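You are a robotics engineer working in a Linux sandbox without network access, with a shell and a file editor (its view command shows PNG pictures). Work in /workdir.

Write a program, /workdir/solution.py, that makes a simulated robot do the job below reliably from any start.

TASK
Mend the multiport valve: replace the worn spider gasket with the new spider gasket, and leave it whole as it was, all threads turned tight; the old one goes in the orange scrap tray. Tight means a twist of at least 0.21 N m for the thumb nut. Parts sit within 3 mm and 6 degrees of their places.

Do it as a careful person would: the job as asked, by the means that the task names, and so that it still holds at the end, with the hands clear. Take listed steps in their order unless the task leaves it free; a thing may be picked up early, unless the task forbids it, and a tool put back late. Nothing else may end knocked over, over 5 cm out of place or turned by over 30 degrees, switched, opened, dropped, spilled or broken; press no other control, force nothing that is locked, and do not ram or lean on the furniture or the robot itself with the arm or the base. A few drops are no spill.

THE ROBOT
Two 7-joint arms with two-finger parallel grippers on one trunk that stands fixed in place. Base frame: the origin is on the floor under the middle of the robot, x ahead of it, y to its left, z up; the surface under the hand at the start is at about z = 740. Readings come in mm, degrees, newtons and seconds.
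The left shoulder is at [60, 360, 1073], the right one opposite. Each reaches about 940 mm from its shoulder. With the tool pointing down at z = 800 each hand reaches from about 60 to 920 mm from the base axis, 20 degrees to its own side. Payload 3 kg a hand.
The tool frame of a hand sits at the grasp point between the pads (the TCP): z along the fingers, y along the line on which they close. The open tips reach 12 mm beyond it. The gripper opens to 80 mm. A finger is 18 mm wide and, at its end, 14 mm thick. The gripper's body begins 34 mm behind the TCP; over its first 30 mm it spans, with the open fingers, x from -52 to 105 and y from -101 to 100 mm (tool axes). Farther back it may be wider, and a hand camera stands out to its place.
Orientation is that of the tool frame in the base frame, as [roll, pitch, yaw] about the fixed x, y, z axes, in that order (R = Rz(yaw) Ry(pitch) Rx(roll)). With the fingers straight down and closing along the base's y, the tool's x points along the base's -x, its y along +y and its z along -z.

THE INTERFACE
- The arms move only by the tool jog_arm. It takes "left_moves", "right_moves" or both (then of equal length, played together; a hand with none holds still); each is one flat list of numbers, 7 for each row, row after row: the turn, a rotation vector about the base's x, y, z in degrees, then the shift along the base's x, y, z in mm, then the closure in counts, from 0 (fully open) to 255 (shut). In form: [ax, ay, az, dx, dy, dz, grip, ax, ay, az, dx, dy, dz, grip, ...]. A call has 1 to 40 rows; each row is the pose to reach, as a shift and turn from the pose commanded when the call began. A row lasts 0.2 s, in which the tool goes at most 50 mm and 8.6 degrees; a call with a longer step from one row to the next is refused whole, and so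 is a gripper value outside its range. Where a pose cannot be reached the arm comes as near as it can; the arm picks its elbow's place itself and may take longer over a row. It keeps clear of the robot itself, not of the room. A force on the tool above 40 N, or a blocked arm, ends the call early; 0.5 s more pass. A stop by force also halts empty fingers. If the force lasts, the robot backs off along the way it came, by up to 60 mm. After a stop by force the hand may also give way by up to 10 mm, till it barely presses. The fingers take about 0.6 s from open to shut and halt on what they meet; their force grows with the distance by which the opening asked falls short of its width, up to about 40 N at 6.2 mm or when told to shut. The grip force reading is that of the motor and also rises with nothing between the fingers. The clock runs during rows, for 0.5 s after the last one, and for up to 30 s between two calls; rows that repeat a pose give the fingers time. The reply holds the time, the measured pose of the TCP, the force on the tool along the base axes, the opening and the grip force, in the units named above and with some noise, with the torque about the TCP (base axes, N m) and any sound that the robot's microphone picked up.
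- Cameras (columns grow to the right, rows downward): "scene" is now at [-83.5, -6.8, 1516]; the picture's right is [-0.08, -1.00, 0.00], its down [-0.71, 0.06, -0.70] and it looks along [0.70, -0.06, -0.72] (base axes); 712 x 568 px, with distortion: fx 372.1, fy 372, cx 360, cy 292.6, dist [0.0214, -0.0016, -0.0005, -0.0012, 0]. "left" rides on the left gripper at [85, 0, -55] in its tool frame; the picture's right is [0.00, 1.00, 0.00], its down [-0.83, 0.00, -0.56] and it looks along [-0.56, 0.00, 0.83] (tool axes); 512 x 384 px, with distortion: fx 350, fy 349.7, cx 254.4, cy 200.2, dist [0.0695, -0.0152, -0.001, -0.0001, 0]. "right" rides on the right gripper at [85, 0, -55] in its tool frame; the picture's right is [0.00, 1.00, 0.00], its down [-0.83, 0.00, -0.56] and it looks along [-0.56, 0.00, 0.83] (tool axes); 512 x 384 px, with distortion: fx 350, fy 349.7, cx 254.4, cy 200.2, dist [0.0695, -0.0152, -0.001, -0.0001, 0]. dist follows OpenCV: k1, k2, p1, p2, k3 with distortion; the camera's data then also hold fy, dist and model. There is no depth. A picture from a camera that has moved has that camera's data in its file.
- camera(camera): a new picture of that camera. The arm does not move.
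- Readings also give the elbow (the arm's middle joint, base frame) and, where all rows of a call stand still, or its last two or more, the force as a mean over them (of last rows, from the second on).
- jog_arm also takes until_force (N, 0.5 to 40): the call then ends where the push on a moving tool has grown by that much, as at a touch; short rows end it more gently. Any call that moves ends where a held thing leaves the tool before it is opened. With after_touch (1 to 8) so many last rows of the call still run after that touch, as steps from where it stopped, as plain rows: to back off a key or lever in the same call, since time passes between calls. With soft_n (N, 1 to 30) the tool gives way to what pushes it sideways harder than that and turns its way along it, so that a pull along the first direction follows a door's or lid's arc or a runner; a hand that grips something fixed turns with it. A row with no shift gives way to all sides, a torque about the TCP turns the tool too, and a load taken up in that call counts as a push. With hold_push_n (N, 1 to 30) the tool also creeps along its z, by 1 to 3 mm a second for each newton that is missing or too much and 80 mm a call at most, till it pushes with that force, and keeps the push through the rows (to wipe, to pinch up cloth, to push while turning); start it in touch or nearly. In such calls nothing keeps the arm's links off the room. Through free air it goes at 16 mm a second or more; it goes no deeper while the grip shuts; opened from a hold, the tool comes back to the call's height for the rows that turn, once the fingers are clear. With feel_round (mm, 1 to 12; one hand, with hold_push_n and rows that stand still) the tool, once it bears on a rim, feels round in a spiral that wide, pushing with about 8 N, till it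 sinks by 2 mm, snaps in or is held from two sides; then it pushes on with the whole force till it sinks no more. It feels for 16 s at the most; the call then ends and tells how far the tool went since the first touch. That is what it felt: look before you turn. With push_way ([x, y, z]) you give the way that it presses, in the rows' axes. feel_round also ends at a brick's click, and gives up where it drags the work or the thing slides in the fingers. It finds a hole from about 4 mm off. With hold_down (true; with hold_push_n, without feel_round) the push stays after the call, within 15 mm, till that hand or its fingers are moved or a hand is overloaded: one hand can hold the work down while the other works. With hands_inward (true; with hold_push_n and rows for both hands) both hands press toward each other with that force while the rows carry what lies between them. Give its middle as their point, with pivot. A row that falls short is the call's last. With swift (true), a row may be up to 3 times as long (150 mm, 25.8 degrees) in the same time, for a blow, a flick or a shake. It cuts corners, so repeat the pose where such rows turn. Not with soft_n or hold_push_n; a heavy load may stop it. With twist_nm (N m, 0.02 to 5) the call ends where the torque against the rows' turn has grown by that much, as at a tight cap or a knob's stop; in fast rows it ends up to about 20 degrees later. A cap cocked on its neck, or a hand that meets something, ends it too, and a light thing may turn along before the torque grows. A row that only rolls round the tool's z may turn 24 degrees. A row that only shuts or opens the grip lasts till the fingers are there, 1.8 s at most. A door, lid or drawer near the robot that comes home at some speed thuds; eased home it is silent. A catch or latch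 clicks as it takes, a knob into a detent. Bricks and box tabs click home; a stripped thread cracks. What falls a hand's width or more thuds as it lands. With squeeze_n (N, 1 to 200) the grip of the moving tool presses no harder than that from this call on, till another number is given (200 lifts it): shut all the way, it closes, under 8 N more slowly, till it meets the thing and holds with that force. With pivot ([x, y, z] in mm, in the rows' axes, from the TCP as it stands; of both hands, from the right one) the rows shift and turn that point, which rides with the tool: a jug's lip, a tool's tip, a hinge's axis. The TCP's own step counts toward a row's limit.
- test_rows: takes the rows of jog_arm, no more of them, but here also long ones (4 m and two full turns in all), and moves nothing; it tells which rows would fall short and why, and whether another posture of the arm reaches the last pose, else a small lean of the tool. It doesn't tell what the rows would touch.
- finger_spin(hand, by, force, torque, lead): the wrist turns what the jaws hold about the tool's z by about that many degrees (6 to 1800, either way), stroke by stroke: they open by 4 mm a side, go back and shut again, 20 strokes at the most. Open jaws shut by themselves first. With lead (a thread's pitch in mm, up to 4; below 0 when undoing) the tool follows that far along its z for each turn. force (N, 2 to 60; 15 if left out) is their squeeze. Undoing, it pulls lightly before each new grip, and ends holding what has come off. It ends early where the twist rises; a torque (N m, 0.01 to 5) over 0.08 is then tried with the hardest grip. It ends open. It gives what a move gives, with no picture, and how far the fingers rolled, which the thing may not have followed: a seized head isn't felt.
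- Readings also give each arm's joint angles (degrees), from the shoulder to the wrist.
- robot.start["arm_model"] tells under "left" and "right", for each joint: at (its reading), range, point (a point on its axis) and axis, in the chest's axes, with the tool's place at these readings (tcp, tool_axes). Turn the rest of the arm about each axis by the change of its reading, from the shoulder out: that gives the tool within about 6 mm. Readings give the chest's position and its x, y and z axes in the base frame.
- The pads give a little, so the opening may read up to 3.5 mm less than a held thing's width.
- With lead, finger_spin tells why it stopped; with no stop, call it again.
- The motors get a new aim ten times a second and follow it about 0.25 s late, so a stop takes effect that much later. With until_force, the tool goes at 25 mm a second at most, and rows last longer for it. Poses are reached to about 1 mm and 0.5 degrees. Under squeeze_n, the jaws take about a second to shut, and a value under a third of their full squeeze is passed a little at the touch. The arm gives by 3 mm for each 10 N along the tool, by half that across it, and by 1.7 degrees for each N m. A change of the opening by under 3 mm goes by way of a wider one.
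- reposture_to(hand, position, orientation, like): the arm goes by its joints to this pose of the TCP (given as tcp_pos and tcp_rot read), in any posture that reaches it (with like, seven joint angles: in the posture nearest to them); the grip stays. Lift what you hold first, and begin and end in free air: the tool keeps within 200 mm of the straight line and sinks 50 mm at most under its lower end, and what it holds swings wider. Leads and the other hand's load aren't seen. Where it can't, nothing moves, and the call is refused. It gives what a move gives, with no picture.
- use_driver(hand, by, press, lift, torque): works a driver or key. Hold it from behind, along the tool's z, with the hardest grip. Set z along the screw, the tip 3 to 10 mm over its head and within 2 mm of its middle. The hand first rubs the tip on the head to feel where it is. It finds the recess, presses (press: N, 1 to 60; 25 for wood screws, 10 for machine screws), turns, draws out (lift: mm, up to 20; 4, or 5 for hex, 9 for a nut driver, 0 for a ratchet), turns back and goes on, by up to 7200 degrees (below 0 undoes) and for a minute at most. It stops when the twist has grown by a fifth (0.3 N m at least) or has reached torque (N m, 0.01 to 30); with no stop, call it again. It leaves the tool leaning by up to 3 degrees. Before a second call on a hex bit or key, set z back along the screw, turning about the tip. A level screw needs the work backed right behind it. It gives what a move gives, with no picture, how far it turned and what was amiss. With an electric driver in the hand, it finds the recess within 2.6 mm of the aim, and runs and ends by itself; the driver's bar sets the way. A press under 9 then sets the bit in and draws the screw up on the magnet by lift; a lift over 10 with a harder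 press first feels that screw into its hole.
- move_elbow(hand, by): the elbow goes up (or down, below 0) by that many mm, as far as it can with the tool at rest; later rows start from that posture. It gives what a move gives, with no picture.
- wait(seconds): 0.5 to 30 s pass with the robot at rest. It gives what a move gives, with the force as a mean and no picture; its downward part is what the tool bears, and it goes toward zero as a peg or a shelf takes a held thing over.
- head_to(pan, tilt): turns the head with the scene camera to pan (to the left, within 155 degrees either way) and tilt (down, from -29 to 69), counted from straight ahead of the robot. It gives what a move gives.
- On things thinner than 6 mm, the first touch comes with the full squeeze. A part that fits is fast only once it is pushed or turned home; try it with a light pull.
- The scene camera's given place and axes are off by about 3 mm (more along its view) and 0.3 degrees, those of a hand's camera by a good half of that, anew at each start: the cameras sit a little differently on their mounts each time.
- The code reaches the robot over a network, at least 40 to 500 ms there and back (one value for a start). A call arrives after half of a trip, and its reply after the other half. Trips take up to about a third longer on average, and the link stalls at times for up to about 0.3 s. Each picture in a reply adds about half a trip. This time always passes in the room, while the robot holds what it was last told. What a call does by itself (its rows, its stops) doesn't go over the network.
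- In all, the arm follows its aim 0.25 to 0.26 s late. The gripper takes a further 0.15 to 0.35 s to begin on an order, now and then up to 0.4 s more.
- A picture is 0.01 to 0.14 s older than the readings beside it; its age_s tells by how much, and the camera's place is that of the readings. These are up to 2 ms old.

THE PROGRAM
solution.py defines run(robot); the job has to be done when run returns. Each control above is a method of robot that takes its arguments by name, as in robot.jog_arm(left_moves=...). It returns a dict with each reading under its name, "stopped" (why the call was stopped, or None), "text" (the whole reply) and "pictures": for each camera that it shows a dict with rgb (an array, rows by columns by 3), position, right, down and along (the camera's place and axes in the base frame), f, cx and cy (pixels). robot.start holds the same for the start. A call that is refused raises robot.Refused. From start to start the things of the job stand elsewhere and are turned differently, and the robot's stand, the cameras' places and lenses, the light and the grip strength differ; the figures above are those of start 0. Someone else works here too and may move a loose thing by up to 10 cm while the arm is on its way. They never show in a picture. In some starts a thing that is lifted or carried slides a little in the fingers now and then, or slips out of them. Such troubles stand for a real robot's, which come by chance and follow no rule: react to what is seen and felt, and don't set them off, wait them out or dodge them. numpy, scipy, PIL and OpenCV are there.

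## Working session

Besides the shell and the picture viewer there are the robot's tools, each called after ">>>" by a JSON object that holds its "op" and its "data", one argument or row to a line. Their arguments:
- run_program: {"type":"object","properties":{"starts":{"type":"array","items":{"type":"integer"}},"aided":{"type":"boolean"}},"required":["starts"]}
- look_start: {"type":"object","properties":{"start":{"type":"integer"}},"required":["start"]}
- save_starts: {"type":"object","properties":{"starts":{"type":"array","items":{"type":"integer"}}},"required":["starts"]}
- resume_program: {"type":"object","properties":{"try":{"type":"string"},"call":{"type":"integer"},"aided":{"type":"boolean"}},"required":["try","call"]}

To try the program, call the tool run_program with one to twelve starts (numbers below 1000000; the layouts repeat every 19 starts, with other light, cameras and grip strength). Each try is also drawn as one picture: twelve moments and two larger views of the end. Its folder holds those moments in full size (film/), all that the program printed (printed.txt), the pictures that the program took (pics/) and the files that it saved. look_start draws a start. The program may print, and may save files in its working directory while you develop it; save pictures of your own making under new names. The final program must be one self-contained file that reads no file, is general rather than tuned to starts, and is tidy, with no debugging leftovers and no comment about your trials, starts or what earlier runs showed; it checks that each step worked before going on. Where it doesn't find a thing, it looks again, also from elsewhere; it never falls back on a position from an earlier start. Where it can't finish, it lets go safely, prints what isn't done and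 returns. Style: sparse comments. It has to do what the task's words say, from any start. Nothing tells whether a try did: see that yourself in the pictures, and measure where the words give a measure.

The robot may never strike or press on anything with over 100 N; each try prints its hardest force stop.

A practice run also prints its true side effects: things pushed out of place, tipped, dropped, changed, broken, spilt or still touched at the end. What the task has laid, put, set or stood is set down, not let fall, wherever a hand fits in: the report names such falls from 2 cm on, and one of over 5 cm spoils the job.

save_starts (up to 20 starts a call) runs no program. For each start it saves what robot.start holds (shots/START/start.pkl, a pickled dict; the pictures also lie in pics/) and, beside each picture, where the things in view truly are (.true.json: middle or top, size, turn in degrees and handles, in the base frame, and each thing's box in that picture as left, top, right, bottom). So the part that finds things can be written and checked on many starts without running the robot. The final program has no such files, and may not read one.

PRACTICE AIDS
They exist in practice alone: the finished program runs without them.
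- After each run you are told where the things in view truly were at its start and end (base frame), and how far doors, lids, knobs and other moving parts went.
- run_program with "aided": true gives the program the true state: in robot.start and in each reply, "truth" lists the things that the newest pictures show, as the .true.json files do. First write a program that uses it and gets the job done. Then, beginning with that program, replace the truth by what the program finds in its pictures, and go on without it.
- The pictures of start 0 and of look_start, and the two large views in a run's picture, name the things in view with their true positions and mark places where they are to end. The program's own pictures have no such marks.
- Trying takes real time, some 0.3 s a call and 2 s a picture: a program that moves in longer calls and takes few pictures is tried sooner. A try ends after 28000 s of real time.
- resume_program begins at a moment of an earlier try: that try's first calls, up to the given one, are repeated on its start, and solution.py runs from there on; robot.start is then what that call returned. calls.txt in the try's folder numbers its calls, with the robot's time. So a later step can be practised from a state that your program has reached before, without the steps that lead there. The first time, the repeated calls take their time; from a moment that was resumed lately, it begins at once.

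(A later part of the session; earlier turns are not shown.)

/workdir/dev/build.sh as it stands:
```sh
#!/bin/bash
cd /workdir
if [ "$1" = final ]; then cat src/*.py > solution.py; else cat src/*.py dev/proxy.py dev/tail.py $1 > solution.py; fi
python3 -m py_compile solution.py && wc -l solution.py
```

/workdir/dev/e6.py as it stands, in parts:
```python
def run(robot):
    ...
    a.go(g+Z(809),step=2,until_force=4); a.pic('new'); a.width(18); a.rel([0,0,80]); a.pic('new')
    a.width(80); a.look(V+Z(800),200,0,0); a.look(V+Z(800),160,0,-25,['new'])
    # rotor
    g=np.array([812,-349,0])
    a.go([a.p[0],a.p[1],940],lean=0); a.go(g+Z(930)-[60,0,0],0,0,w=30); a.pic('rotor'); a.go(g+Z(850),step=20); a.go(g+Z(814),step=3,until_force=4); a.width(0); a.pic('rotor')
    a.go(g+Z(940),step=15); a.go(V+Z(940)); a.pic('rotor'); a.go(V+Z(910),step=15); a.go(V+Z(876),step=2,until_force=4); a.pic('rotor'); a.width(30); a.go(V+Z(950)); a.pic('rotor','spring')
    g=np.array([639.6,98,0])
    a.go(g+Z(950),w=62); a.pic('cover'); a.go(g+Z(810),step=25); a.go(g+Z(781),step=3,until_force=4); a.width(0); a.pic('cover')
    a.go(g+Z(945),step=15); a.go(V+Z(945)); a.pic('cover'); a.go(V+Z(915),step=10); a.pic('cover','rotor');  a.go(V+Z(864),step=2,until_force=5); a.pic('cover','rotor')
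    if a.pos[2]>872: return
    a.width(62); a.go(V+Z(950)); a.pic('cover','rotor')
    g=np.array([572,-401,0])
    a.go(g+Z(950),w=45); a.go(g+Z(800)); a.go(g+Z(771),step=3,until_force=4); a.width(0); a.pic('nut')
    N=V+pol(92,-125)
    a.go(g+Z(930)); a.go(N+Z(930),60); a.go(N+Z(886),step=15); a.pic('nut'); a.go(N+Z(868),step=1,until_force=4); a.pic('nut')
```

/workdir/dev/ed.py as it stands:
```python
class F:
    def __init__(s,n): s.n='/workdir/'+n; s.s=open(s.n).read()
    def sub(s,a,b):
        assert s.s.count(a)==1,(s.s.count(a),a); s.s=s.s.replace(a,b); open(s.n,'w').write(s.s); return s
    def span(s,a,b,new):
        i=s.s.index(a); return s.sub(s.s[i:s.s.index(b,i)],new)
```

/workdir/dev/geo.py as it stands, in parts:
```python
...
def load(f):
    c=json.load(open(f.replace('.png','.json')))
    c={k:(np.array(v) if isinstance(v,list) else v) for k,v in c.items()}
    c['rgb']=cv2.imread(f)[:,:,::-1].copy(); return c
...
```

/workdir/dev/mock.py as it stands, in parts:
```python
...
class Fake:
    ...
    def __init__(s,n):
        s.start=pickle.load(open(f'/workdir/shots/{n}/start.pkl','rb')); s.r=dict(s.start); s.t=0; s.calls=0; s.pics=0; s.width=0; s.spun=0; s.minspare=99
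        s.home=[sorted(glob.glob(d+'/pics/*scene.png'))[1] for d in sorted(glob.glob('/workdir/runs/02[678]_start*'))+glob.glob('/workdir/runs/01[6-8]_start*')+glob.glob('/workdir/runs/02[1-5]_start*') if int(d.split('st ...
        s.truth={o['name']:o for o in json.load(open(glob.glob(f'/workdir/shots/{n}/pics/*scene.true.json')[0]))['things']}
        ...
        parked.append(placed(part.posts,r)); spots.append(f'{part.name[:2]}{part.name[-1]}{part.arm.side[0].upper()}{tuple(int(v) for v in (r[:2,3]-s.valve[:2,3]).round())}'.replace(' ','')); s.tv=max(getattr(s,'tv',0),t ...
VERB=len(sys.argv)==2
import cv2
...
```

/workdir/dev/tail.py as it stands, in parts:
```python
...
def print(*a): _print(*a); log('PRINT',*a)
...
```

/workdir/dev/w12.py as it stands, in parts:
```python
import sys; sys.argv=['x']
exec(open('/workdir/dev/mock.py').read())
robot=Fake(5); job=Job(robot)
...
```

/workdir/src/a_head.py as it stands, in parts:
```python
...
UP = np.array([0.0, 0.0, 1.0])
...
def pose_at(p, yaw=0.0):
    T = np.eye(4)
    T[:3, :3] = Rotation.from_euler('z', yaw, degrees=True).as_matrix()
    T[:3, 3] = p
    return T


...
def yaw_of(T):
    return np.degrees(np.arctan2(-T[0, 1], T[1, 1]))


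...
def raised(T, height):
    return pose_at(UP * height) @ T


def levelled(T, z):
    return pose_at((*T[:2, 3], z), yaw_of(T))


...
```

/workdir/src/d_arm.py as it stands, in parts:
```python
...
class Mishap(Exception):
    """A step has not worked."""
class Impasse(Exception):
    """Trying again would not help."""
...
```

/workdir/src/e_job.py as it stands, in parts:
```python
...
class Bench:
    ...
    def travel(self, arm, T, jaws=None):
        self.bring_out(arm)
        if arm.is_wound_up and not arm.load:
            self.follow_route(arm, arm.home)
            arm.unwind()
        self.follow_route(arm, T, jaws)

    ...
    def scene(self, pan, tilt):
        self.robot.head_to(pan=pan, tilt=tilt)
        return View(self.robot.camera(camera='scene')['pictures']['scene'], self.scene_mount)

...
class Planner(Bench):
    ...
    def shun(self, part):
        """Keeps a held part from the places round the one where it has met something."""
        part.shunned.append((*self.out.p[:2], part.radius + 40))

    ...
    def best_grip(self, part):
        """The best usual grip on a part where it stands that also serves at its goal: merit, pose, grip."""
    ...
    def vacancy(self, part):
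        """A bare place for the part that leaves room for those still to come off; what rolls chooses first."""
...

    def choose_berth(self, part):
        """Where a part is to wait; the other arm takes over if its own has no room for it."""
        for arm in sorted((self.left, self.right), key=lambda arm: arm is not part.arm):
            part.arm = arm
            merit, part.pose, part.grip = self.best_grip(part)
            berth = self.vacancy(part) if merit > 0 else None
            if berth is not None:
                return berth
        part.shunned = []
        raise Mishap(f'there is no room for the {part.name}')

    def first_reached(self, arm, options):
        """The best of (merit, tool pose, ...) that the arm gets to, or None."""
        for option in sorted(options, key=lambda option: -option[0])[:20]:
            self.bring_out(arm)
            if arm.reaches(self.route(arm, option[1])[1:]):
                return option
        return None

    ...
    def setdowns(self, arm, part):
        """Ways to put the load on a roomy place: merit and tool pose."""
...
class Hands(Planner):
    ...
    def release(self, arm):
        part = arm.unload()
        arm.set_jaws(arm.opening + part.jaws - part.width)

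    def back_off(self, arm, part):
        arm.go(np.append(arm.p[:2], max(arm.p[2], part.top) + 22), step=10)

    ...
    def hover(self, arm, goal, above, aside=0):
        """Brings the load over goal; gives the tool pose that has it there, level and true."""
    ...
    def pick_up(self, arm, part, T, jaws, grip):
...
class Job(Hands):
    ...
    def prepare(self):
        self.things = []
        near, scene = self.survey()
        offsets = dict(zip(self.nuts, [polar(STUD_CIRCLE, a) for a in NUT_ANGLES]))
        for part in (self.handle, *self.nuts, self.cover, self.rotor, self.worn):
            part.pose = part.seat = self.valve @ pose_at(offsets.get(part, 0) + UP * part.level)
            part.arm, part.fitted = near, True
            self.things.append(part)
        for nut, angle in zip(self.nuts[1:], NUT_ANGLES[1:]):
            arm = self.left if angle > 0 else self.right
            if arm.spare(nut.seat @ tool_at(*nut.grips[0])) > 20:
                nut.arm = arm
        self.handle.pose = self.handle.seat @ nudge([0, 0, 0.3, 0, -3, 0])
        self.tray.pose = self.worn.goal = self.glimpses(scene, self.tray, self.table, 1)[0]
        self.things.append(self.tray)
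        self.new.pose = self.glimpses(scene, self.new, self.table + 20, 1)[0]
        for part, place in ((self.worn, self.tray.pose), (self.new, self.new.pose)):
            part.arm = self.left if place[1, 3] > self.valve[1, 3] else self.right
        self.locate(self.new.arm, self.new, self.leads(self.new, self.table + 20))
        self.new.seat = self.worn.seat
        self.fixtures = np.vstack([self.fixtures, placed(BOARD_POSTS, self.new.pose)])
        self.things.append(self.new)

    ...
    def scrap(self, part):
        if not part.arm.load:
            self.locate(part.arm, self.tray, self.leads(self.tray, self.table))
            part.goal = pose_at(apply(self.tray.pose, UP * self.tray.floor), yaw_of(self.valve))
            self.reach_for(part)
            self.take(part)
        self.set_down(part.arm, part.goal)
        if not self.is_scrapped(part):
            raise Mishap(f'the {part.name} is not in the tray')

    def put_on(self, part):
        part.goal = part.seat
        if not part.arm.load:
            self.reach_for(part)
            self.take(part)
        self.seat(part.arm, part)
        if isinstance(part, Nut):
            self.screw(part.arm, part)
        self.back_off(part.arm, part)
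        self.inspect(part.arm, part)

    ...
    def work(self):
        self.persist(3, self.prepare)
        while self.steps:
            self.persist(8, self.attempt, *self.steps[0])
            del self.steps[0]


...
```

```bash
cd /workdir; python3 - <<'E'
s=open('dev/mock.py').read()
i=s.index("        s.home=["); j=s.index("\n",i)
s=s[:i]+"        s.home=[sorted(glob.glob(d+'/pics/*scene.png'))[1] for d in sorted(glob.glob('/workdir/runs/04[89]_start*'))[::-1] if int(d.split('start')[-1])%19==n][0]"+s[j:]
s=s[:s.index('VERB=len')]+'''VERB=False
Fake.test_rows=lambda s,**k:{'text':''}
class K(J):
    bad=None; left_bad=4
    def regard(s,arm): pass
    def set_down(s,arm,goal):
        if arm.load.name==s.bad and s.left_bad==4:
            s.hover(arm,goal,25); s.left_bad-=1; s.shun(arm.load); raise Mishap('early')
        Job.set_down(s,arm,goal)
    def lay(s,arm):
        part=arm.load
        for _ in range(3):
            o=s.first_reached(arm,s.setdowns(arm,part))
            if not o: break
            s.travel(arm,raised(o[1],25)); s.shun(part)
        s.release(arm); part.pose=levelled(part.pose,s.table); s.back_off(arm,part)
    def look_round(s,part): pass
import io,contextlib
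for n in map(int,sys.argv[1:]):
  res=[]
  for bad in (None,'handle','thumb nut 1','thumb nut 2','thumb nut 3','cover','rotor'):
    robot=Fake(n); job=K(robot); job.bad=bad; spots=[]; parked=[]; tours=[]; buf=io.StringIO()
    try:
        with contextlib.redirect_stdout(buf): job.work()
        res.append('ok%d'%buf.getvalue().count('Trouble'))
    except Impasse as m: res.append(f'FAIL[{bad}: {buf.getvalue().splitlines()[-1]} {spots}]')
  print(n,*res,flush=True)
'''
open('dev/mock2.py','w').write(s)
E
(OMP_NUM_THREADS=1 timeout 420 python3 dev/mock2.py 5 12 7 0 1 2 3 6 8 9 > /tmp/a.txt 2>&1 &  OMP_NUM_THREADS=1 timeout 420 python3 dev/mock2.py 4 13 10 11 14 15 16 17 18 > /tmp/b.txt 2>&1; wait); cat /tmp/a.txt /tmp/b.txt | cut -c1-900
```

```text
5 ok0 ok1 ok1 ok1 ok1 FAIL[cover: Trouble: the cover cannot be stood up. ['haeL(-30,680)', 'th1L(-100,-150)', '<thumb -30>', 'swing 58', 'th2L(40,260)', 'th3R(-40,-470)', 'corL(-60,210)']] FAIL[rotor: Trouble: the rotor cannot be stood up. ['haeL(-30,680)', 'th1L(-100,-150)', '<thumb -30>', 'swing 58', 'th2L(40,260)', 'th3R(-40,-470)', 'corL(-60,210)', 'rorL(-40,580)']]
12 ok0 ok1 ok1 ok1 ok1 FAIL[cover: Trouble: the cover cannot be stood up. ['haeR(-130,-190)', 'th1R(-100,170)', '<thumb -30>', 'swing 72', 'th2L(-30,180)', 'th3R(-40,-390)', 'corR(-30,-520)']] FAIL[rotor: Trouble: the rotor cannot be stood up. ['haeR(-130,-190)', 'th1R(-100,170)', '<thumb -30>', 'swing 72', 'th2L(-30,180)', 'th3R(-40,-390)', 'corR(-30,-520)', 'rorR(-30,-670)']]
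7 ok0 ok1 ok1 ok1 ok1 FAIL[cover: Trouble: the cover cannot be stood up. ['haeL(10,660)', 'th1L(110,240)', '<thumb -30>', 'swing 78', 'th2L(-70,-170)', 'th3R(0,-190)', 'corL(-60,210)']] FAIL[rotor: Trouble: the rotor cannot be stood up. ['haeL(10,660)', 'th1L(110,240)', '<thumb -30>', 'swing 78', 'th2L(-70,-170)', 'th3R(0,-190)', 'corL(-60,210)', 'rorL(-20,570)']]
0 ok0 ok1 ok1 ok1 ok1 FAIL[cover: Trouble: the cover cannot be stood up. ['haeR(140,-330)', 'th1R(90,-190)', 'th2L(-30,180)', 'th3R(-30,-180)', 'corR(80,-600)']] FAIL[rotor: Trouble: the rotor cannot be stood up. ['haeR(140,-330)', 'th1R(90,-190)', 'th2L(-30,180)', 'th3R(-30,-180)', 'corR(80,-600)', 'rorR(-60,-560)']]
4 ok0 ok1 ok1 ok1 ok1 ok1 FAIL[rotor: Trouble: the fingers have missed the rotor. ['haeR(-20,-600)', 'th1R(-90,-170)', '<thumb -30>', 'swing 78', 'th2L(30,250)', 'th3R(-90,-230)', 'corR(-30,-460)', 'rorR(-80,200)', 'rorL(-20,600)', '<worn  12>']]
13 ok0 ok1 ok1 ok1 ok1 FAIL[cover: Trouble: the cover cannot be stood up. ['haeR(-60,170)', 'th1R(-90,-330)', '<thumb -30>', 'swing 78', 'th2L(-20,240)', 'th3R(60,-190)', 'corR(-20,-560)']] FAIL[rotor: Trouble: the rotor cannot be stood up. ['haeR(-60,170)', 'th1R(-90,-330)', '<thumb -30>', 'swing 78', 'th2L(-20,240)', 'th3R(60,-190)', 'corR(-20,-560)', 'rorR(-60,-210)']]
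10 ok0 ok1 ok1 ok1 ok1 FAIL[cover: Trouble: the cover cannot be stood up. ['haeR(-10,-590)', 'th1R(90,-190)', 'th2L(-40,180)', 'th3R(-40,-180)', 'corR(-50,-290)']] FAIL[rotor: Trouble: the rotor cannot be stood up. ['haeR(-10,-590)', 'th1R(90,-190)', 'th2L(-40,180)', 'th3R(-40,-180)', 'corR(-50,-290)', 'rorR(150,-270)']]
11 ok0 ok1 ok1 ok1 ok1 FAIL[cover: Trouble: the cover cannot be stood up. ['haeR(90,-630)', 'th1R(90,-180)', 'th2L(-40,180)', 'th3R(-40,-180)', 'corR(-30,-560)']] ok1
14 ok0 ok1 ok1 ok1 ok1 ok6 ok1
```

```bash
cd /workdir; python3 - <<'E'
s=open('dev/mock2.py').read()
s=s.replace("""            s.travel(arm,raised(o[1],25)); s.shun(part)
""","""            s.travel(arm,raised(o[1],25))
            if not s.left_bad: break
            s.left_bad-=1; s.shun(part)
        s.left_bad=0
""").replace("s.back_off(arm,part)\n    def look_round","s.back_off(arm,part); spots.append(f'laid {o is not None} {(part.pose[:2,3]-s.valve[:2,3]).round()} {yaw_of(part.pose):.0f} m{s.best_grip(part)[0]:.0f}')\n    def look_round")
s=s.replace("(None,'handle','thumb nut 1','thumb nut 2','thumb nut 3','cover','rotor')","('cover','rotor')").replace("res.append('ok%d'%buf.getvalue().count('Trouble'))","res.append('ok%d'%buf.getvalue().count('Trouble')+str([x for x in spots if x[:3] in ('lai','cor','ror')]))")
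s=s.replace("  print(n,*res,flush=True)","    print(n,res[-1],flush=True)").replace("    def regard(s,arm): pass","    def regard(s,arm): pass\n    def pick_up(s,arm,part,*a): robot.width=part.width; Job.pick_up(s,arm,part,*a)")
open('dev/mock2.py','w').write(s)
E
(OMP_NUM_THREADS=1 timeout 80 python3 dev/mock2.py 5 12 7 0 > /tmp/a.txt 2>&1 &  OMP_NUM_THREADS=1 timeout 80 python3 dev/mock2.py 4 13 10 11 > /tmp/b.txt 2>&1; wait); cat /tmp/a.txt /tmp/b.txt | cut -c1-700
```

```text
4 ok1['corR(-30,-460)', 'laid False [-87. 200.] -0 m106', 'corL(-40,620)', 'rorR(-40,-460)']
4 FAIL[rotor: Trouble: the rotor cannot be stood up. ['haeR(-20,-600)', 'th1R(-90,-170)', '<thumb -30>', 'swing 78', 'th2L(30,250)', 'th3R(-90,-230)', 'corR(-30,-460)', 'rorR(-80,200)', 'laid False [-80. 200.] 0 m106', 'rorL(-20,600)', '<worn  12>', 'laid True [-20. 640.] -0 m-19', 'laid True [-10. 640.] -0 m-19', 'laid True [-30. 650.] -0 m-19', 'laid True [-20. 640.] -15 m-19', 'laid True [-10. 640.] 0 m-19', 'laid True [-20. 640.] 0 m-19', 'laid True [-10. 640.] -0 m-19', 'laid True [-20. 640.] -0 m-19', 'laid True [-20. 640.] 30 m-19', 'laid True [-10. 640.] 0 m-19', 'laid True [-30. 650.] -0 m-19', 'laid True [-20. 640.] -0 m-19', 'laid True [-10. 640.] -0 m-19', 'laid True [-30. 650.] 
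```

```bash
cd /workdir; python3 - <<'E'
import sys; sys.path.insert(0,'dev')
from ed import F
f=F('src/e_job.py')
f.sub("            part.pose = part.seat = self.valve @ pose_at(offsets.get(part, 0) + UP * part.level)","            part.pose = part.seat = part.goal = self.valve @ pose_at(offsets.get(part, 0) + UP * part.level)")
f.sub("        self.new.seat = self.worn.seat\n","        self.new.seat = self.new.goal = self.worn.seat\n")
f.sub("        part.goal = part.seat\n        if not part.arm.load:","        if not part.arm.load:")
m=F('dev/mock2.py')
m.sub("m{s.best_grip(part)[0]:.0f}')\n","m{s.best_grip(part)[0]:.0f} {arm.side}')\n        if sum(x[:4]=='laid' for x in spots)>3: raise Impasse('loop')\n")
E
(OMP_NUM_THREADS=1 timeout 60 python3 dev/mock2.py 5 12 7 0 > /tmp/a.txt 2>&1 &  OMP_NUM_THREADS=1 timeout 60 python3 dev/mock2.py 4 13 10 11 > /tmp/b.txt 2>&1; wait); cat /tmp/a.txt /tmp/b.txt | cut -c1-700
```

```text
5 FAIL[cover: Trouble: there is no room for the cover. ['haeL(-30,680)', 'th1L(-100,-150)', '<thumb -30>', 'swing 58', 'th2L(40,260)', 'th3R(-40,-470)', 'corL(-60,210)', 'laid False [ -3. 579.] -165 m98 left', 'laid True [-81. 198.] -120 m-77 left', 'laid True [-77. 190.] 0 m-28 left', 'laid True [-67. 200.] -0 m-41 left']]
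5 FAIL[rotor: Trouble: there is no room for the rotor. ['haeL(-30,680)', 'th1L(-100,-150)', '<thumb -30>', 'swing 58', 'th2L(40,260)', 'th3R(-40,-470)', 'corL(-60,210)', 'rorL(-40,580)', 'laid False [-40. 580.] 0 m103 left', 'laid True [-40. 570.] -0 m-328 left', 'laid True [-50. 570.] -15 m-314 left', 'laid True [-50. 570.] 0 m-322 left']]
12 FAIL[cover: Trouble: there is no room for the cover. ['haeR(-130,-190)', 'th1R(-100,170)', '<thumb -30>', 'swing 72', 'th2L(-30,180)', 'th3R(-40,-390)', 'corR(-30,-520)', 'laid False [ -58. -629.] 30 m106 right', 'laid True [ -77. -489.] 15 m-293 right', 'laid True [ -47. -520.] 0 m-318 right', 'laid True [ -77. -499.] 15 m-301 right']]
12 FAIL[rotor: Trouble: there is no room for the rotor. ['haeR(-130,-190)', 'th1R(-100,170)', '<thumb -30>', 'swing 72', 'th2L(-30,180)', 'th3R(-40,-390)', 'corR(-30,-520)', 'rorR(-30,-670)', 'laid False [ -30. -670.] -0 m102 right', 'laid True [ -30. -670.] 0 m-431 right', 'laid True [ -30. -670.] 0 m-431 right', 'laid True [ -30. -670.] 0 m-431 right']]
4 ok1['corR(-30,-460)', 'laid False [-87. 200.] -0 m106 right', 'corL(-40,620)', 'rorR(-40,-460)']
4 FAIL[rotor: Trouble: there is no room for the rotor. ['haeR(-20,-600)', 'th1R(-90,-170)', '<thumb -30>', 'swing 78', 'th2L(30,250)', 'th3R(-90,-230)', 'corR(-30,-460)', 'rorR(-80,200)', 'laid False [-80. 200.] 0 m105 right', 'laid True [-30. 650.] 0 m-19 left', 'laid True [-30. 650.] -15 m-19 left', 'laid True [-40. 640.] -0 m-19 left']]
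13 FAIL[cover: Trouble: there is no room for the cover. ['haeR(-60,170)', 'th1R(-90,-330)', '<thumb -30>', 'swing 78', 'th2L(-20,240)', 'th3R(60,-190)', 'corR(-20,-560)', 'laid False [ -57. -220.] 0 m108 right', 'laid True [ -77. -200.] -0 m-86 right', 'laid True [ -67. -210.] -0 m-100 right', 'laid True [ -67. -210.] -0 m-100 right']]
13 FAIL[rotor: Trouble: there is no room for the rotor. ['haeR(-60,170)', 'th1R(-90,-330)', '<thumb -30>', 'swing 78', 'th2L(-20,240)', 'th3R(60,-190)', 'corR(-20,-560)', 'rorR(-60,-210)', 'laid False [ -60. -210.] -0 m104 right', 'laid True [ -80. -190.] 0 m-71 right', 'laid True [ -80. -190.] -0 m-71 right', 'laid True [ -80. -190.] 0 m-71 right']]
10 FAIL[cover: Trouble: there is no room for the cover. ['haeR(-10,-590)', 'th1R(90,-190)', 'th2L(-40,180)', 'th3R(-40,-180)', 'corR(-50,-290)', 'laid False [ 142. -281.] -30 m108 right', 'laid True [ -57. -280.] -0 m-101 right', 'laid True [ -77. -270.] 0 m-82 right', 'laid True [ -77. -270.] -0 m-82 right']]
```

```bash
cd /workdir; python3 - <<'E'
import sys; sys.path.insert(0,'dev')
from ed import F
f=F('src/e_job.py')
f.span("    def choose_berth(self, part):","    def first_reached(",'''    def choose_berth(self, part):
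        """Where a part is to wait; if its arm has no room for it, the other one takes over or a shunned place does."""
        arms = sorted((self.left, self.right), key=lambda arm: arm is not part.arm)
        for shunned, arm in product((part.shunned, []), arms):
            part.shunned, part.arm = shunned, arm
            merit, part.pose, part.grip = self.best_grip(part)
            berth = self.vacancy(part) if merit > 0 else None
            if berth is not None:
                return berth
        part.arm = arms[0]
        raise Mishap(f'there is no room for the {part.name}')

''')
E
(OMP_NUM_THREADS=1 timeout 100 python3 dev/mock2.py 5 12 7 0 1 2 3 6 8 9 > /tmp/a.txt 2>&1 &  OMP_NUM_THREADS=1 timeout 100 python3 dev/mock2.py 4 13 10 11 14 15 16 17 18 > /tmp/b.txt 2>&1; wait); cat /tmp/a.txt /tmp/b.txt | cut -c1-500
```

```text
5 ok1['corL(-60,210)', 'laid False [ -3. 579.] -165 m98 left', 'corL(-60,210)', 'rorL(-40,580)']
5 ok1['corL(-60,210)', 'rorL(-40,580)', 'laid False [-40. 580.] 0 m103 left', 'rorL(-40,580)']
12 ok1['corR(-30,-520)', 'laid False [ -27. -640.] 0 m108 right', 'corR(-30,-520)', 'rorR(-30,-670)']
12 ok1['corR(-30,-520)', 'rorR(-30,-670)', 'laid False [ -30. -670.] -0 m102 right', 'rorR(-30,-670)']
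7 ok1['corL(-60,210)', 'laid False [ 82. 568.] -45 m94 left', 'corL(-50,210)', 'rorL(-20,570)']
7 ok1['corL(-60,210)', 'rorL(-20,570)', 'laid False [-20. 570.] 0 m103 left', 'rorL(-20,570)']
0 ok1['corR(80,-600)', 'laid False [ -28. -568.] 45 m105 right', 'corR(80,-600)', 'rorR(-60,-560)']
0 ok1['corR(80,-600)', 'rorR(-60,-560)', 'laid False [ -60. -560.] -0 m102 right', 'rorR(-60,-560)']
1 ok1['corR(60,-620)', 'laid False [ 162. -262.] -45 m104 right', 'corR(60,-620)', 'rorR(140,-270)']
1 ok1['corR(60,-620)', 'rorR(140,-270)', 'laid False [ 140. -500.] -30 m105 right', 'rorR(140,-270)']
2 ok1['corR(-30,-300)', 'laid False [ -17. -581.] -15 m108 right', 'corR(-30,-300)', 'rorR(-20,-570)']
4 ok1['corR(-30,-460)', 'laid False [-87. 200.] -0 m106 right', 'corL(-40,620)', 'rorR(-40,-460)']
4 ok1['corR(-30,-460)', 'rorR(-80,200)', 'laid False [-80. 200.] 0 m105 right', 'rorR(-80,200)']
13 ok1['corR(-20,-560)', 'laid False [ -57. -220.] 0 m108 right', 'corR(-60,-220)', 'rorR(-40,-540)']
13 ok1['corR(-20,-560)', 'rorR(-60,-210)', 'laid False [ -60. -210.] -0 m104 right', 'rorR(-60,-210)']
10 ok1['corR(-50,-290)', 'laid False [ 142. -281.] -30 m108 right', 'corR(-50,-290)', 'rorR(150,-270)']
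10 ok1['corR(-50,-290)', 'rorR(150,-270)', 'laid True [ 170. -160.] -45 m93 right', 'rorR(150,-270)']
11 ok1['corR(-30,-560)', 'laid False [ -81. -447.] 105 m102 right', 'corR(-30,-560)', 'rorR(-50,-280)']
11 ok1['corR(-30,-560)', 'rorR(-50,-280)', 'laid False [-110.  240.] -15 m106 right', 'rorL(0,600)']
14 ok1['corR(-40,-280)', 'laid False [ -47. -491.] -15 m108 right', 'corR(-40,-280)', 'rorR(-40,-510)']
14 ok1['corR(-40,-280)', 'rorR(-40,-510)', 'laid False [ 60. 180.] -0 m105 right', 'rorL(0,600)']
15 ok1['corR(-30,-500)', 'laid False [  33. -600.] -0 m108 right', 'corR(0,-520)', 'rorL(-40,590)']
```

```bash
cd /workdir; dev/build.sh final; awk 'length>120' solution.py; cp solution.py old/solution_050.py; diff old/solution_048.py solution.py; grep -n "goal is not None\|\.goal" solution.py
```

```text
1745 solution.py
494c494,495
<     astray counts the failures at it; balked are the tool poses that have not got hold of it.
---
>     astray counts the failures at it; balked are the tool poses that have not got hold of it,
>     shunned the circles on the table in which it has not come down.
504c505
<         self.astray, self.balked = 0, []
---
>         self.astray, self.balked, self.shunned = 0, [], []
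1121,1122c1122,1126
<         """Strikes out the places round the one where a held part has met something."""
<         self.places = self.places[np.linalg.norm((self.places - self.out.p)[:, :2], axis=1) > part.radius + 40]
---
>         """Keeps a held part from the places round the one where it has met something."""
>         part.shunned.append((*self.out.p[:2], part.radius + 40))
> 
>     def places_for(self, part):
>         return self.places[(beside(self.places, np.reshape(part.shunned, (-1, 3))) > 0).all(1)]
1143,1146c1147,1151
<         reach = np.linalg.norm((self.places - part.arm.shoulder)[:, :2], axis=1)
<         cost = np.linalg.norm(self.places - part.seat[:3, 3], axis=1)
<         cost += 3 * (reach - 730).clip(0) + 4 * (150 - self.brink(self.places[:, :2])).clip(0)
<         return self.places[[i for i in np.argsort(cost) if reach[i] < 785]]
---
>         places = self.places_for(part)
>         reach = np.linalg.norm((places - part.arm.shoulder)[:, :2], axis=1)
>         cost = np.linalg.norm(places - part.seat[:3, 3], axis=1)
>         cost += 3 * (reach - 730).clip(0) + 4 * (150 - self.brink(places[:, :2])).clip(0)
>         return places[[i for i in np.argsort(cost) if reach[i] < 785]]
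1182,1184c1187,1190
<         """Where a part is to wait; the other arm takes over if its own has no room for it."""
<         for arm in sorted((self.left, self.right), key=lambda arm: arm is not part.arm):
<             part.arm = arm
---
>         """Where a part is to wait; if its arm has no room for it, the other one takes over or a shunned place does."""
>         arms = sorted((self.left, self.right), key=lambda arm: arm is not part.arm)
>         for shunned, arm in product((part.shunned, []), arms):
>             part.shunned, part.arm = shunned, arm
1188a1195
>         part.arm = arms[0]
1274c1281
<         places, options = self.places, []
---
>         places, options = self.places_for(part), []
1375c1382
<         """Sees how the load sits in the fingers now."""
---
>         """Sees how the load sits in the fingers now; a long slide goes nearly straight down."""
1377c1384,1385
<         model, best, most = part.outline_held(), None, 0.25
---
>         model, held, reaches = part.outline_held(), view.tool @ inv(part.grip), (20, 12, 7, 4, 2.5, 2.5)
>         best, most = held, 0.25
1380c1388
<             pose, share = fit([view], model, start, part.slide, view.tool, reaches=(20, 12, 7, 4, 2.5, 2.5))
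---
>             pose, share = fit([view], model, start, part.slide, view.tool, reaches=reaches)
1383,1384c1391,1396
<         if best is not None:
<             part.grip = inv(best) @ view.tool
---
>         plumb, slack = levelled(view.tool, view.tool[2, 3]), np.multiply(part.slide, (0.4, 1, 4, 1, 0.5, 1))
>         slid = [fit([view], model, raised(held, -drop), slack, plumb, reaches=reaches[1:]) for drop in (8, 14, 20)]
>         pose, share = max(slid, key=lambda match: match[1])
>         if pose[2, 3] < held[2, 3] - 6 and share > max(most - 0.05, 0.45):
>             best = pose
>         part.grip = inv(best) @ view.tool
1644c1656
<             part.pose = part.seat = self.valve @ pose_at(offsets.get(part, 0) + UP * part.level)
---
>             part.pose = part.seat = part.goal = self.valve @ pose_at(offsets.get(part, 0) + UP * part.level)
1658c1670
<         self.new.seat = self.worn.seat
---
>         self.new.seat = self.new.goal = self.worn.seat
1685d1696
<         part.goal = part.seat
504:        self.arm = self.seat = self.goal = self.grip = None
1135:                if part.goal is not None:
1136:                    merit = min(merit, self.stance(part, part.goal, grip)[0])
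1632:            if part.arm.load and isinstance(part, Gasket) and self.stance(part, part.goal, part.grip)[0] > 0:
1656:            part.pose = part.seat = part.goal = self.valve @ pose_at(offsets.get(part, 0) + UP * part.level)
1664:        self.tray.pose = self.worn.goal = self.glimpses(scene, self.tray, self.table, 1)[0]
1670:        self.new.seat = self.new.goal = self.worn.seat
1689:            part.goal = pose_at(apply(self.tray.pose, UP * self.tray.floor), yaw_of(self.valve))
1692:        self.set_down(part.arm, part.goal)
```

```bash
cd /workdir; python3 - <<'E'
import sys; sys.path.insert(0,'dev')
from ed import F
F('src/e_job.py').sub("""                if part.goal is not None:
                    merit = min(""","""                merit = min(""")
E
dev/build.sh final; cp solution.py old/solution_050.py; OMP_NUM_THREADS=1 timeout 40 python3 dev/mock2.py 17 | cut -c1-200
```

```text
1744 solution.py
17 ok1['corL(80,630)', 'laid False [-37. 610.] -0 m108 left', 'corL(80,630)', 'rorL(-70,580)']
17 ok1['corL(80,630)', 'rorL(-70,580)', 'laid False [ -90. -250.] 0 m106 left', 'rorR(-20,-610)']
```

>>> {"op": "run_program", "data": {
  "starts": [796,797,798,799,800,801,802,803,804,805,806,807]
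}}

```text
start 796: the program ran to its end; ended at 972 s after 336 calls; force stops 0; side effects: none; picture: runs/050_start796/film.png
truly, at the start (base frame, mm): new spider gasket middle [753.0, -397.0, 763.0], turned -123.0 degrees; valve cover middle [696.0, 40.0, 851.0], turned -90.0 degrees; valve handle middle [644.0, 40.0, 887.0], turned -90.0 degrees; thumb nut middle [772.0, 40.0, 853.0], turned -90.0 degrees; thumb nut middle [627.0, 115.0, 853.0], turned -90.0 degrees; thumb nut middle [627.0, -35.0, 853.0], turned -90.0 degrees; scrap top [700.0, 440.0, 744.0], turned -90.0 degrees; leaflet middle [918.0, -43.0, 873.0], turned -86.0 degrees
truly, at the end (base frame, mm): valve cover middle [697.0, 40.0, 851.0], turned -90.0 degrees; valve handle middle [644.0, 40.0, 888.0], turned -90.0 degrees; thumb nut middle [772.0, 40.0, 853.0], turned 104.0 degrees; thumb nut middle [627.0, 115.0, 853.0], turned 113.0 degrees; thumb nut middle [627.0, -35.0, 853.0], turned 111.0 degrees; worn spider gasket middle [699.0, 441.0, 747.0], turned -17.0 degrees; scrap top [700.0, 440.0, 744.0], turned -90.0 degrees

start 797: the program ran to its end; ended at 1046 s after 343 calls; force stops 0; side effects: none; picture: runs/050_start797/film.png
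truly, at the start (base frame, mm): new spider gasket middle [663.0, -371.0, 763.0], turned -82.0 degrees; valve cover middle [696.0, -60.0, 851.0], turned -90.0 degrees; valve handle middle [644.0, -60.0, 887.0], turned -90.0 degrees; thumb nut middle [772.0, -60.0, 853.0], turned -90.0 degrees; thumb nut middle [627.0, 15.0, 853.0], turned -90.0 degrees; thumb nut middle [627.0, -136.0, 853.0], turned -90.0 degrees; scrap top [700.0, 340.0, 744.0], turned -90.0 degrees; orange scrap tray middle [700.0, 340.0, 752.0], turned -90.0 degrees; gasket board middle [662.0, -371.0, 750.0], turned -82.0 degrees
truly, at the end (base frame, mm): valve rotor middle [679.0, -61.0, 849.0], turned -90.0 degrees; valve cover middle [696.0, -60.0, 851.0], turned -90.0 degrees; valve handle middle [643.0, -61.0, 888.0], turned -90.0 degrees; thumb nut middle [772.0, -60.0, 853.0], turned 93.0 degrees; thumb nut middle [627.0, 15.0, 853.0], turned 112.0 degrees; thumb nut middle [627.0, -136.0, 853.0], turned 100.0 degrees; worn spider gasket middle [702.0, 339.0, 747.0], turned -90.0 degrees; scrap top [700.0, 340.0, 744.0], turned -90.0 degrees

start 798: the program ran to its end; ended at 1143 s after 365 calls; force stops 0; side effects: none; picture: runs/050_start798/film.png
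truly, at the start (base frame, mm): new spider gasket middle [660.0, -496.0, 763.0], turned -120.0 degrees; valve cover middle [696.0, -110.0, 851.0], turned -90.0 degrees; valve handle middle [644.0, -110.0, 887.0], turned -90.0 degrees; thumb nut middle [772.0, -110.0, 853.0], turned -90.0 degrees; thumb nut middle [627.0, -35.0, 853.0], turned -90.0 degrees; thumb nut middle [627.0, -185.0, 853.0], turned -90.0 degrees; scrap top [700.0, 290.0, 744.0], turned -90.0 degrees; orange scrap tray middle [700.0, 290.0, 752.0], turned -90.0 degrees; gasket board middle [660.0, -496.0, 750.0], turned -120.0 degrees
truly, at the end (base frame, mm): valve cover middle [697.0, -110.0, 851.0], turned -90.0 degrees; valve handle middle [644.0, -110.0, 888.0], turned -88.0 degrees; thumb nut middle [772.0, -110.0, 853.0], turned 92.0 degrees; thumb nut middle [627.0, -35.0, 853.0], turned 106.0 degrees; thumb nut middle [627.0, -185.0, 853.0], turned 126.0 degrees; worn spider gasket middle [701.0, 289.0, 747.0], turned -90.0 degrees; scrap top [700.0, 289.0, 744.0], turned -90.0 degrees; gasket board middle [660.0, -495.0, 750.0], turned -120.0 degrees
Trouble: the rotor does not sit right.

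start 799: the program ran to its end; ended at 945 s after 328 calls; force stops 0; side effects: none; picture: runs/050_start799/film.png
truly, at the start (base frame, mm): new spider gasket middle [686.0, -444.0, 763.0], turned -89.0 degrees; valve cover middle [696.0, -60.0, 851.0], turned -90.0 degrees; valve handle middle [644.0, -60.0, 887.0], turned -90.0 degrees; thumb nut middle [772.0, -60.0, 853.0], turned -90.0 degrees; thumb nut middle [627.0, 15.0, 853.0], turned -90.0 degrees; thumb nut middle [627.0, -135.0, 853.0], turned -90.0 degrees; scrap top [700.0, 340.0, 744.0], turned -90.0 degrees; orange scrap tray middle [700.0, 340.0, 752.0], turned -90.0 degrees
truly, at the end (base frame, mm): valve cover middle [697.0, -60.0, 851.0], turned -90.0 degrees; valve handle middle [644.0, -60.0, 888.0], turned -90.0 degrees; thumb nut middle [772.0, -60.0, 853.0], turned 103.0 degrees; thumb nut middle [627.0, 15.0, 853.0], turned 107.0 degrees; thumb nut middle [627.0, -135.0, 853.0], turned 96.0 degrees; worn spider gasket middle [702.0, 340.0, 747.0], turned -90.0 degrees; scrap top [700.0, 340.0, 744.0], turned -90.0 degrees

start 800: the program ran to its end; ended at 996 s after 348 calls; force stops 0; side effects: none; picture: runs/050_start800/film.png
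truly, at the start (base frame, mm): new spider gasket middle [840.0, -532.0, 763.0], turned -65.0 degrees; valve cover middle [746.0, -110.0, 851.0], turned -90.0 degrees; valve handle middle [694.0, -110.0, 887.0], turned -90.0 degrees; thumb nut middle [822.0, -110.0, 853.0], turned -90.0 degrees; thumb nut middle [677.0, -35.0, 853.0], turned -90.0 degrees; thumb nut middle [677.0, -185.0, 853.0], turned -90.0 degrees; scrap top [750.0, 290.0, 744.0], turned -90.0 degrees; orange scrap tray middle [750.0, 290.0, 752.0], turned -90.0 degrees
truly, at the end (base frame, mm): valve cover middle [746.0, -109.0, 851.0], turned -90.0 degrees; valve handle middle [693.0, -110.0, 888.0], turned -90.0 degrees; thumb nut middle [822.0, -110.0, 853.0], turned 159.0 degrees; thumb nut middle [677.0, -35.0, 853.0], turned 104.0 degrees; thumb nut middle [677.0, -185.0, 853.0], turned 107.0 degrees; worn spider gasket middle [749.0, 289.0, 747.0], turned -90.0 degrees; scrap top [750.0, 290.0, 744.0], turned -90.0 degrees

start 801: the program ran to its end; ended at 946 s after 339 calls; force stops 1, the hardest at 40 N; side effects: none; picture: runs/050_start801/film.png
truly, at the start (base frame, mm): new spider gasket middle [662.0, -486.0, 763.0], turned -82.0 degrees; valve cover middle [696.0, -110.0, 851.0], turned -90.0 degrees; valve handle middle [644.0, -110.0, 887.0], turned -90.0 degrees; thumb nut middle [772.0, -110.0, 853.0], turned -90.0 degrees; thumb nut middle [627.0, -35.0, 853.0], turned -90.0 degrees; thumb nut middle [627.0, -185.0, 853.0], turned -90.0 degrees; scrap top [700.0, 290.0, 744.0], turned -90.0 degrees; orange scrap tray middle [700.0, 290.0, 752.0], turned -90.0 degrees; gasket board middle [661.0, -486.0, 750.0], turned -82.0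 degrees
truly, at the end (base frame, mm): valve cover middle [695.0, -110.0, 851.0], turned -90.0 degrees; valve handle middle [643.0, -110.0, 888.0], turned -90.0 degrees; thumb nut middle [772.0, -110.0, 853.0], turned 96.0 degrees; thumb nut middle [627.0, -35.0, 853.0], turned 107.0 degrees; thumb nut middle [627.0, -185.0, 853.0], turned 106.0 degrees; worn spider gasket middle [702.0, 292.0, 747.0], turned -90.0 degrees; scrap top [701.0, 290.0, 744.0], turned -90.0 degrees; gasket board middle [661.0, -487.0, 750.0], turned -81.0 degrees

start 802: the program ran to its end; ended at 1099 s after 397 calls; force stops 0; side effects: none; picture: runs/050_start802/film.png
truly, at the start (base frame, mm): new spider gasket middle [814.0, -385.0, 763.0], turned -103.0 degrees; valve cover middle [796.0, -110.0, 851.0], turned -90.0 degrees; valve handle middle [744.0, -110.0, 887.0], turned -90.0 degrees; thumb nut middle [872.0, -110.0, 853.0], turned -90.0 degrees; thumb nut middle [727.0, -35.0, 853.0], turned -90.0 degrees; thumb nut middle [727.0, -185.0, 853.0], turned -90.0 degrees; scrap top [800.0, 290.0, 744.0], turned -90.0 degrees; gasket board middle [814.0, -385.0, 750.0], turned -103.0 degrees
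truly, at the end (base frame, mm): valve cover middle [796.0, -109.0, 851.0], turned -90.0 degrees; valve handle middle [743.0, -110.0, 888.0], turned -90.0 degrees; thumb nut middle [872.0, -110.0, 853.0], turned 29.0 degrees; thumb nut middle [727.0, -35.0, 853.0], turned 107.0 degrees; thumb nut middle [727.0, -185.0, 853.0], turned 98.0 degrees; worn spider gasket middle [801.0, 289.0, 747.0], turned -89.0 degrees; scrap top [799.0, 288.0, 744.0], turned -90.0 degrees

start 803: the program ran to its end; ended at 1225 s after 404 calls; force stops 0; side effects: none; picture: runs/050_start803/film.png
truly, at the start (base frame, mm): new spider gasket middle [797.0, -276.0, 763.0], turned -82.0 degrees; valve cover middle [797.0, 40.0, 851.0], turned -90.0 degrees; valve handle middle [744.0, 40.0, 887.0], turned -90.0 degrees; thumb nut middle [872.0, 40.0, 853.0], turned -90.0 degrees; thumb nut middle [727.0, 115.0, 853.0], turned -90.0 degrees; thumb nut middle [727.0, -36.0, 853.0], turned -90.0 degrees; scrap top [800.0, 440.0, 744.0], turned -90.0 degrees; gasket board middle [796.0, -276.0, 750.0], turned -82.0 degrees
truly, at the end (base frame, mm): valve rotor middle [780.0, 39.0, 849.0], turned -90.0 degrees; valve cover middle [797.0, 39.0, 851.0], turned -90.0 degrees; valve handle middle [682.0, 693.0, 752.0], turned -45.0 degrees; thumb nut middle [921.0, -44.0, 754.0], turned -110.0 degrees; thumb nut middle [727.0, 115.0, 853.0], turned 120.0 degrees; thumb nut middle [727.0, -36.0, 853.0], turned 106.0 degrees; worn spider gasket middle [800.0, 442.0, 747.0], turned -18.0 degrees; scrap top [801.0, 440.0, 744.0], turned -90.0 degrees
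Trouble: the fingers have missed the thumb nut 1.
Stopped: the thumb nut 1 is not found. Not done: put on the thumb nut 1, put on the handle.

start 804: the program ran to its end; ended at 1113 s after 375 calls; force stops 0; side effects: none; picture: runs/050_start804/film.png
truly, at the start (base frame, mm): new spider gasket middle [837.0, -289.0, 763.0], turned -104.0 degrees; valve cover middle [696.0, 40.0, 851.0], turned -90.0 degrees; valve handle middle [644.0, 40.0, 887.0], turned -90.0 degrees; thumb nut middle [772.0, 40.0, 853.0], turned -90.0 degrees; thumb nut middle [627.0, 115.0, 853.0], turned -90.0 degrees; thumb nut middle [627.0, -35.0, 853.0], turned -90.0 degrees; scrap top [700.0, 440.0, 744.0], turned -90.0 degrees
truly, at the end (base frame, mm): valve cover middle [697.0, 39.0, 851.0], turned -90.0 degrees; valve handle middle [644.0, 40.0, 888.0], turned -90.0 degrees; thumb nut middle [772.0, 40.0, 853.0], turned 101.0 degrees; thumb nut middle [627.0, 115.0, 853.0], turned -64.0 degrees; thumb nut middle [627.0, -35.0, 853.0], turned 109.0 degrees; worn spider gasket middle [699.0, 440.0, 747.0], turned -18.0 degrees; scrap top [700.0, 440.0, 744.0], turned -90.0 degrees
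Trouble: the thumb nut 2 is no longer where it was.

start 805: the program ran to its end; ended at 1149 s after 414 calls; force stops 0; side effects: none; picture: runs/050_start805/film.png
truly, at the start (base frame, mm): new spider gasket middle [688.0, -323.0, 763.0], turned -115.0 degrees; valve cover middle [747.0, 40.0, 851.0], turned -90.0 degrees; valve handle middle [694.0, 40.0, 887.0], turned -90.0 degrees; thumb nut middle [822.0, 40.0, 853.0], turned -90.0 degrees; thumb nut middle [677.0, 115.0, 853.0], turned -90.0 degrees; thumb nut middle [677.0, -36.0, 853.0], turned -90.0 degrees; scrap top [750.0, 440.0, 744.0], turned -90.0 degrees; gasket board middle [688.0, -322.0, 750.0], turned -115.0 degrees
truly, at the end (base frame, mm): valve cover middle [747.0, 39.0, 851.0], turned -89.0 degrees; valve handle middle [695.0, 39.0, 888.0], turned -90.0 degrees; thumb nut middle [822.0, 40.0, 853.0], turned -4.0 degrees; thumb nut middle [677.0, 115.0, 853.0], turned 105.0 degrees; thumb nut middle [677.0, -36.0, 853.0], turned -146.0 degrees; worn spider gasket middle [751.0, 440.0, 747.0], turned -19.0 degrees; scrap top [750.0, 440.0, 744.0], turned -90.0 degrees
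Trouble: the handle is no longer where it was.

start 806: the program ran to its end; ended at 971 s after 332 calls; force stops 1, the hardest at 44 N; side effects: none; picture: runs/050_start806/film.png
truly, at the start (base frame, mm): new spider gasket middle [737.0, -301.0, 763.0], turned -76.0 degrees; valve cover middle [696.0, -10.0, 851.0], turned -90.0 degrees; valve handle middle [644.0, -10.0, 887.0], turned -90.0 degrees; thumb nut middle [772.0, -10.0, 853.0], turned -90.0 degrees; thumb nut middle [627.0, 65.0, 853.0], turned -90.0 degrees; thumb nut middle [627.0, -86.0, 853.0], turned -90.0 degrees; scrap top [700.0, 390.0, 744.0], turned -90.0 degrees; orange scrap tray middle [700.0, 390.0, 752.0], turned -90.0 degrees; gasket board middle [736.0, -301.0, 750.0], turned -76.0 degrees
truly, at the end (base frame, mm): valve cover middle [696.0, -10.0, 851.0], turned -90.0 degrees; valve handle middle [643.0, -11.0, 888.0], turned -90.0 degrees; thumb nut middle [772.0, -10.0, 853.0], turned 114.0 degrees; thumb nut middle [627.0, 65.0, 853.0], turned 111.0 degrees; thumb nut middle [627.0, -86.0, 853.0], turned 101.0 degrees; worn spider gasket middle [698.0, 389.0, 747.0], turned -18.0 degrees; scrap top [700.0, 390.0, 744.0], turned -90.0 degrees

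start 807: the program ran to its end; ended at 1100 s after 383 calls; force stops 0; side effects: none; picture: runs/050_start807/film.png
truly, at the start (base frame, mm): new spider gasket middle [811.0, -409.0, 763.0], turned -78.0 degrees; valve cover middle [746.0, -110.0, 851.0], turned -90.0 degrees; valve handle middle [694.0, -110.0, 887.0], turned -90.0 degrees; thumb nut middle [822.0, -110.0, 853.0], turned -90.0 degrees; thumb nut middle [677.0, -35.0, 853.0], turned -90.0 degrees; thumb nut middle [677.0, -185.0, 853.0], turned -90.0 degrees; scrap top [750.0, 290.0, 744.0], turned -90.0 degrees; orange scrap tray middle [750.0, 290.0, 752.0], turned -90.0 degrees
truly, at the end (base frame, mm): valve cover middle [746.0, -110.0, 851.0], turned -90.0 degrees; valve handle middle [694.0, -110.0, 888.0], turned -90.0 degrees; thumb nut middle [822.0, -110.0, 853.0], turned 116.0 degrees; thumb nut middle [677.0, -35.0, 853.0], turned 110.0 degrees; thumb nut middle [677.0, -185.0, 853.0], turned 112.0 degrees; worn spider gasket middle [751.0, 289.0, 747.0], turned -90.0 degrees; scrap top [750.0, 290.0, 744.0], turned -90.0 degrees
Trouble: the handle does not go home.
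```

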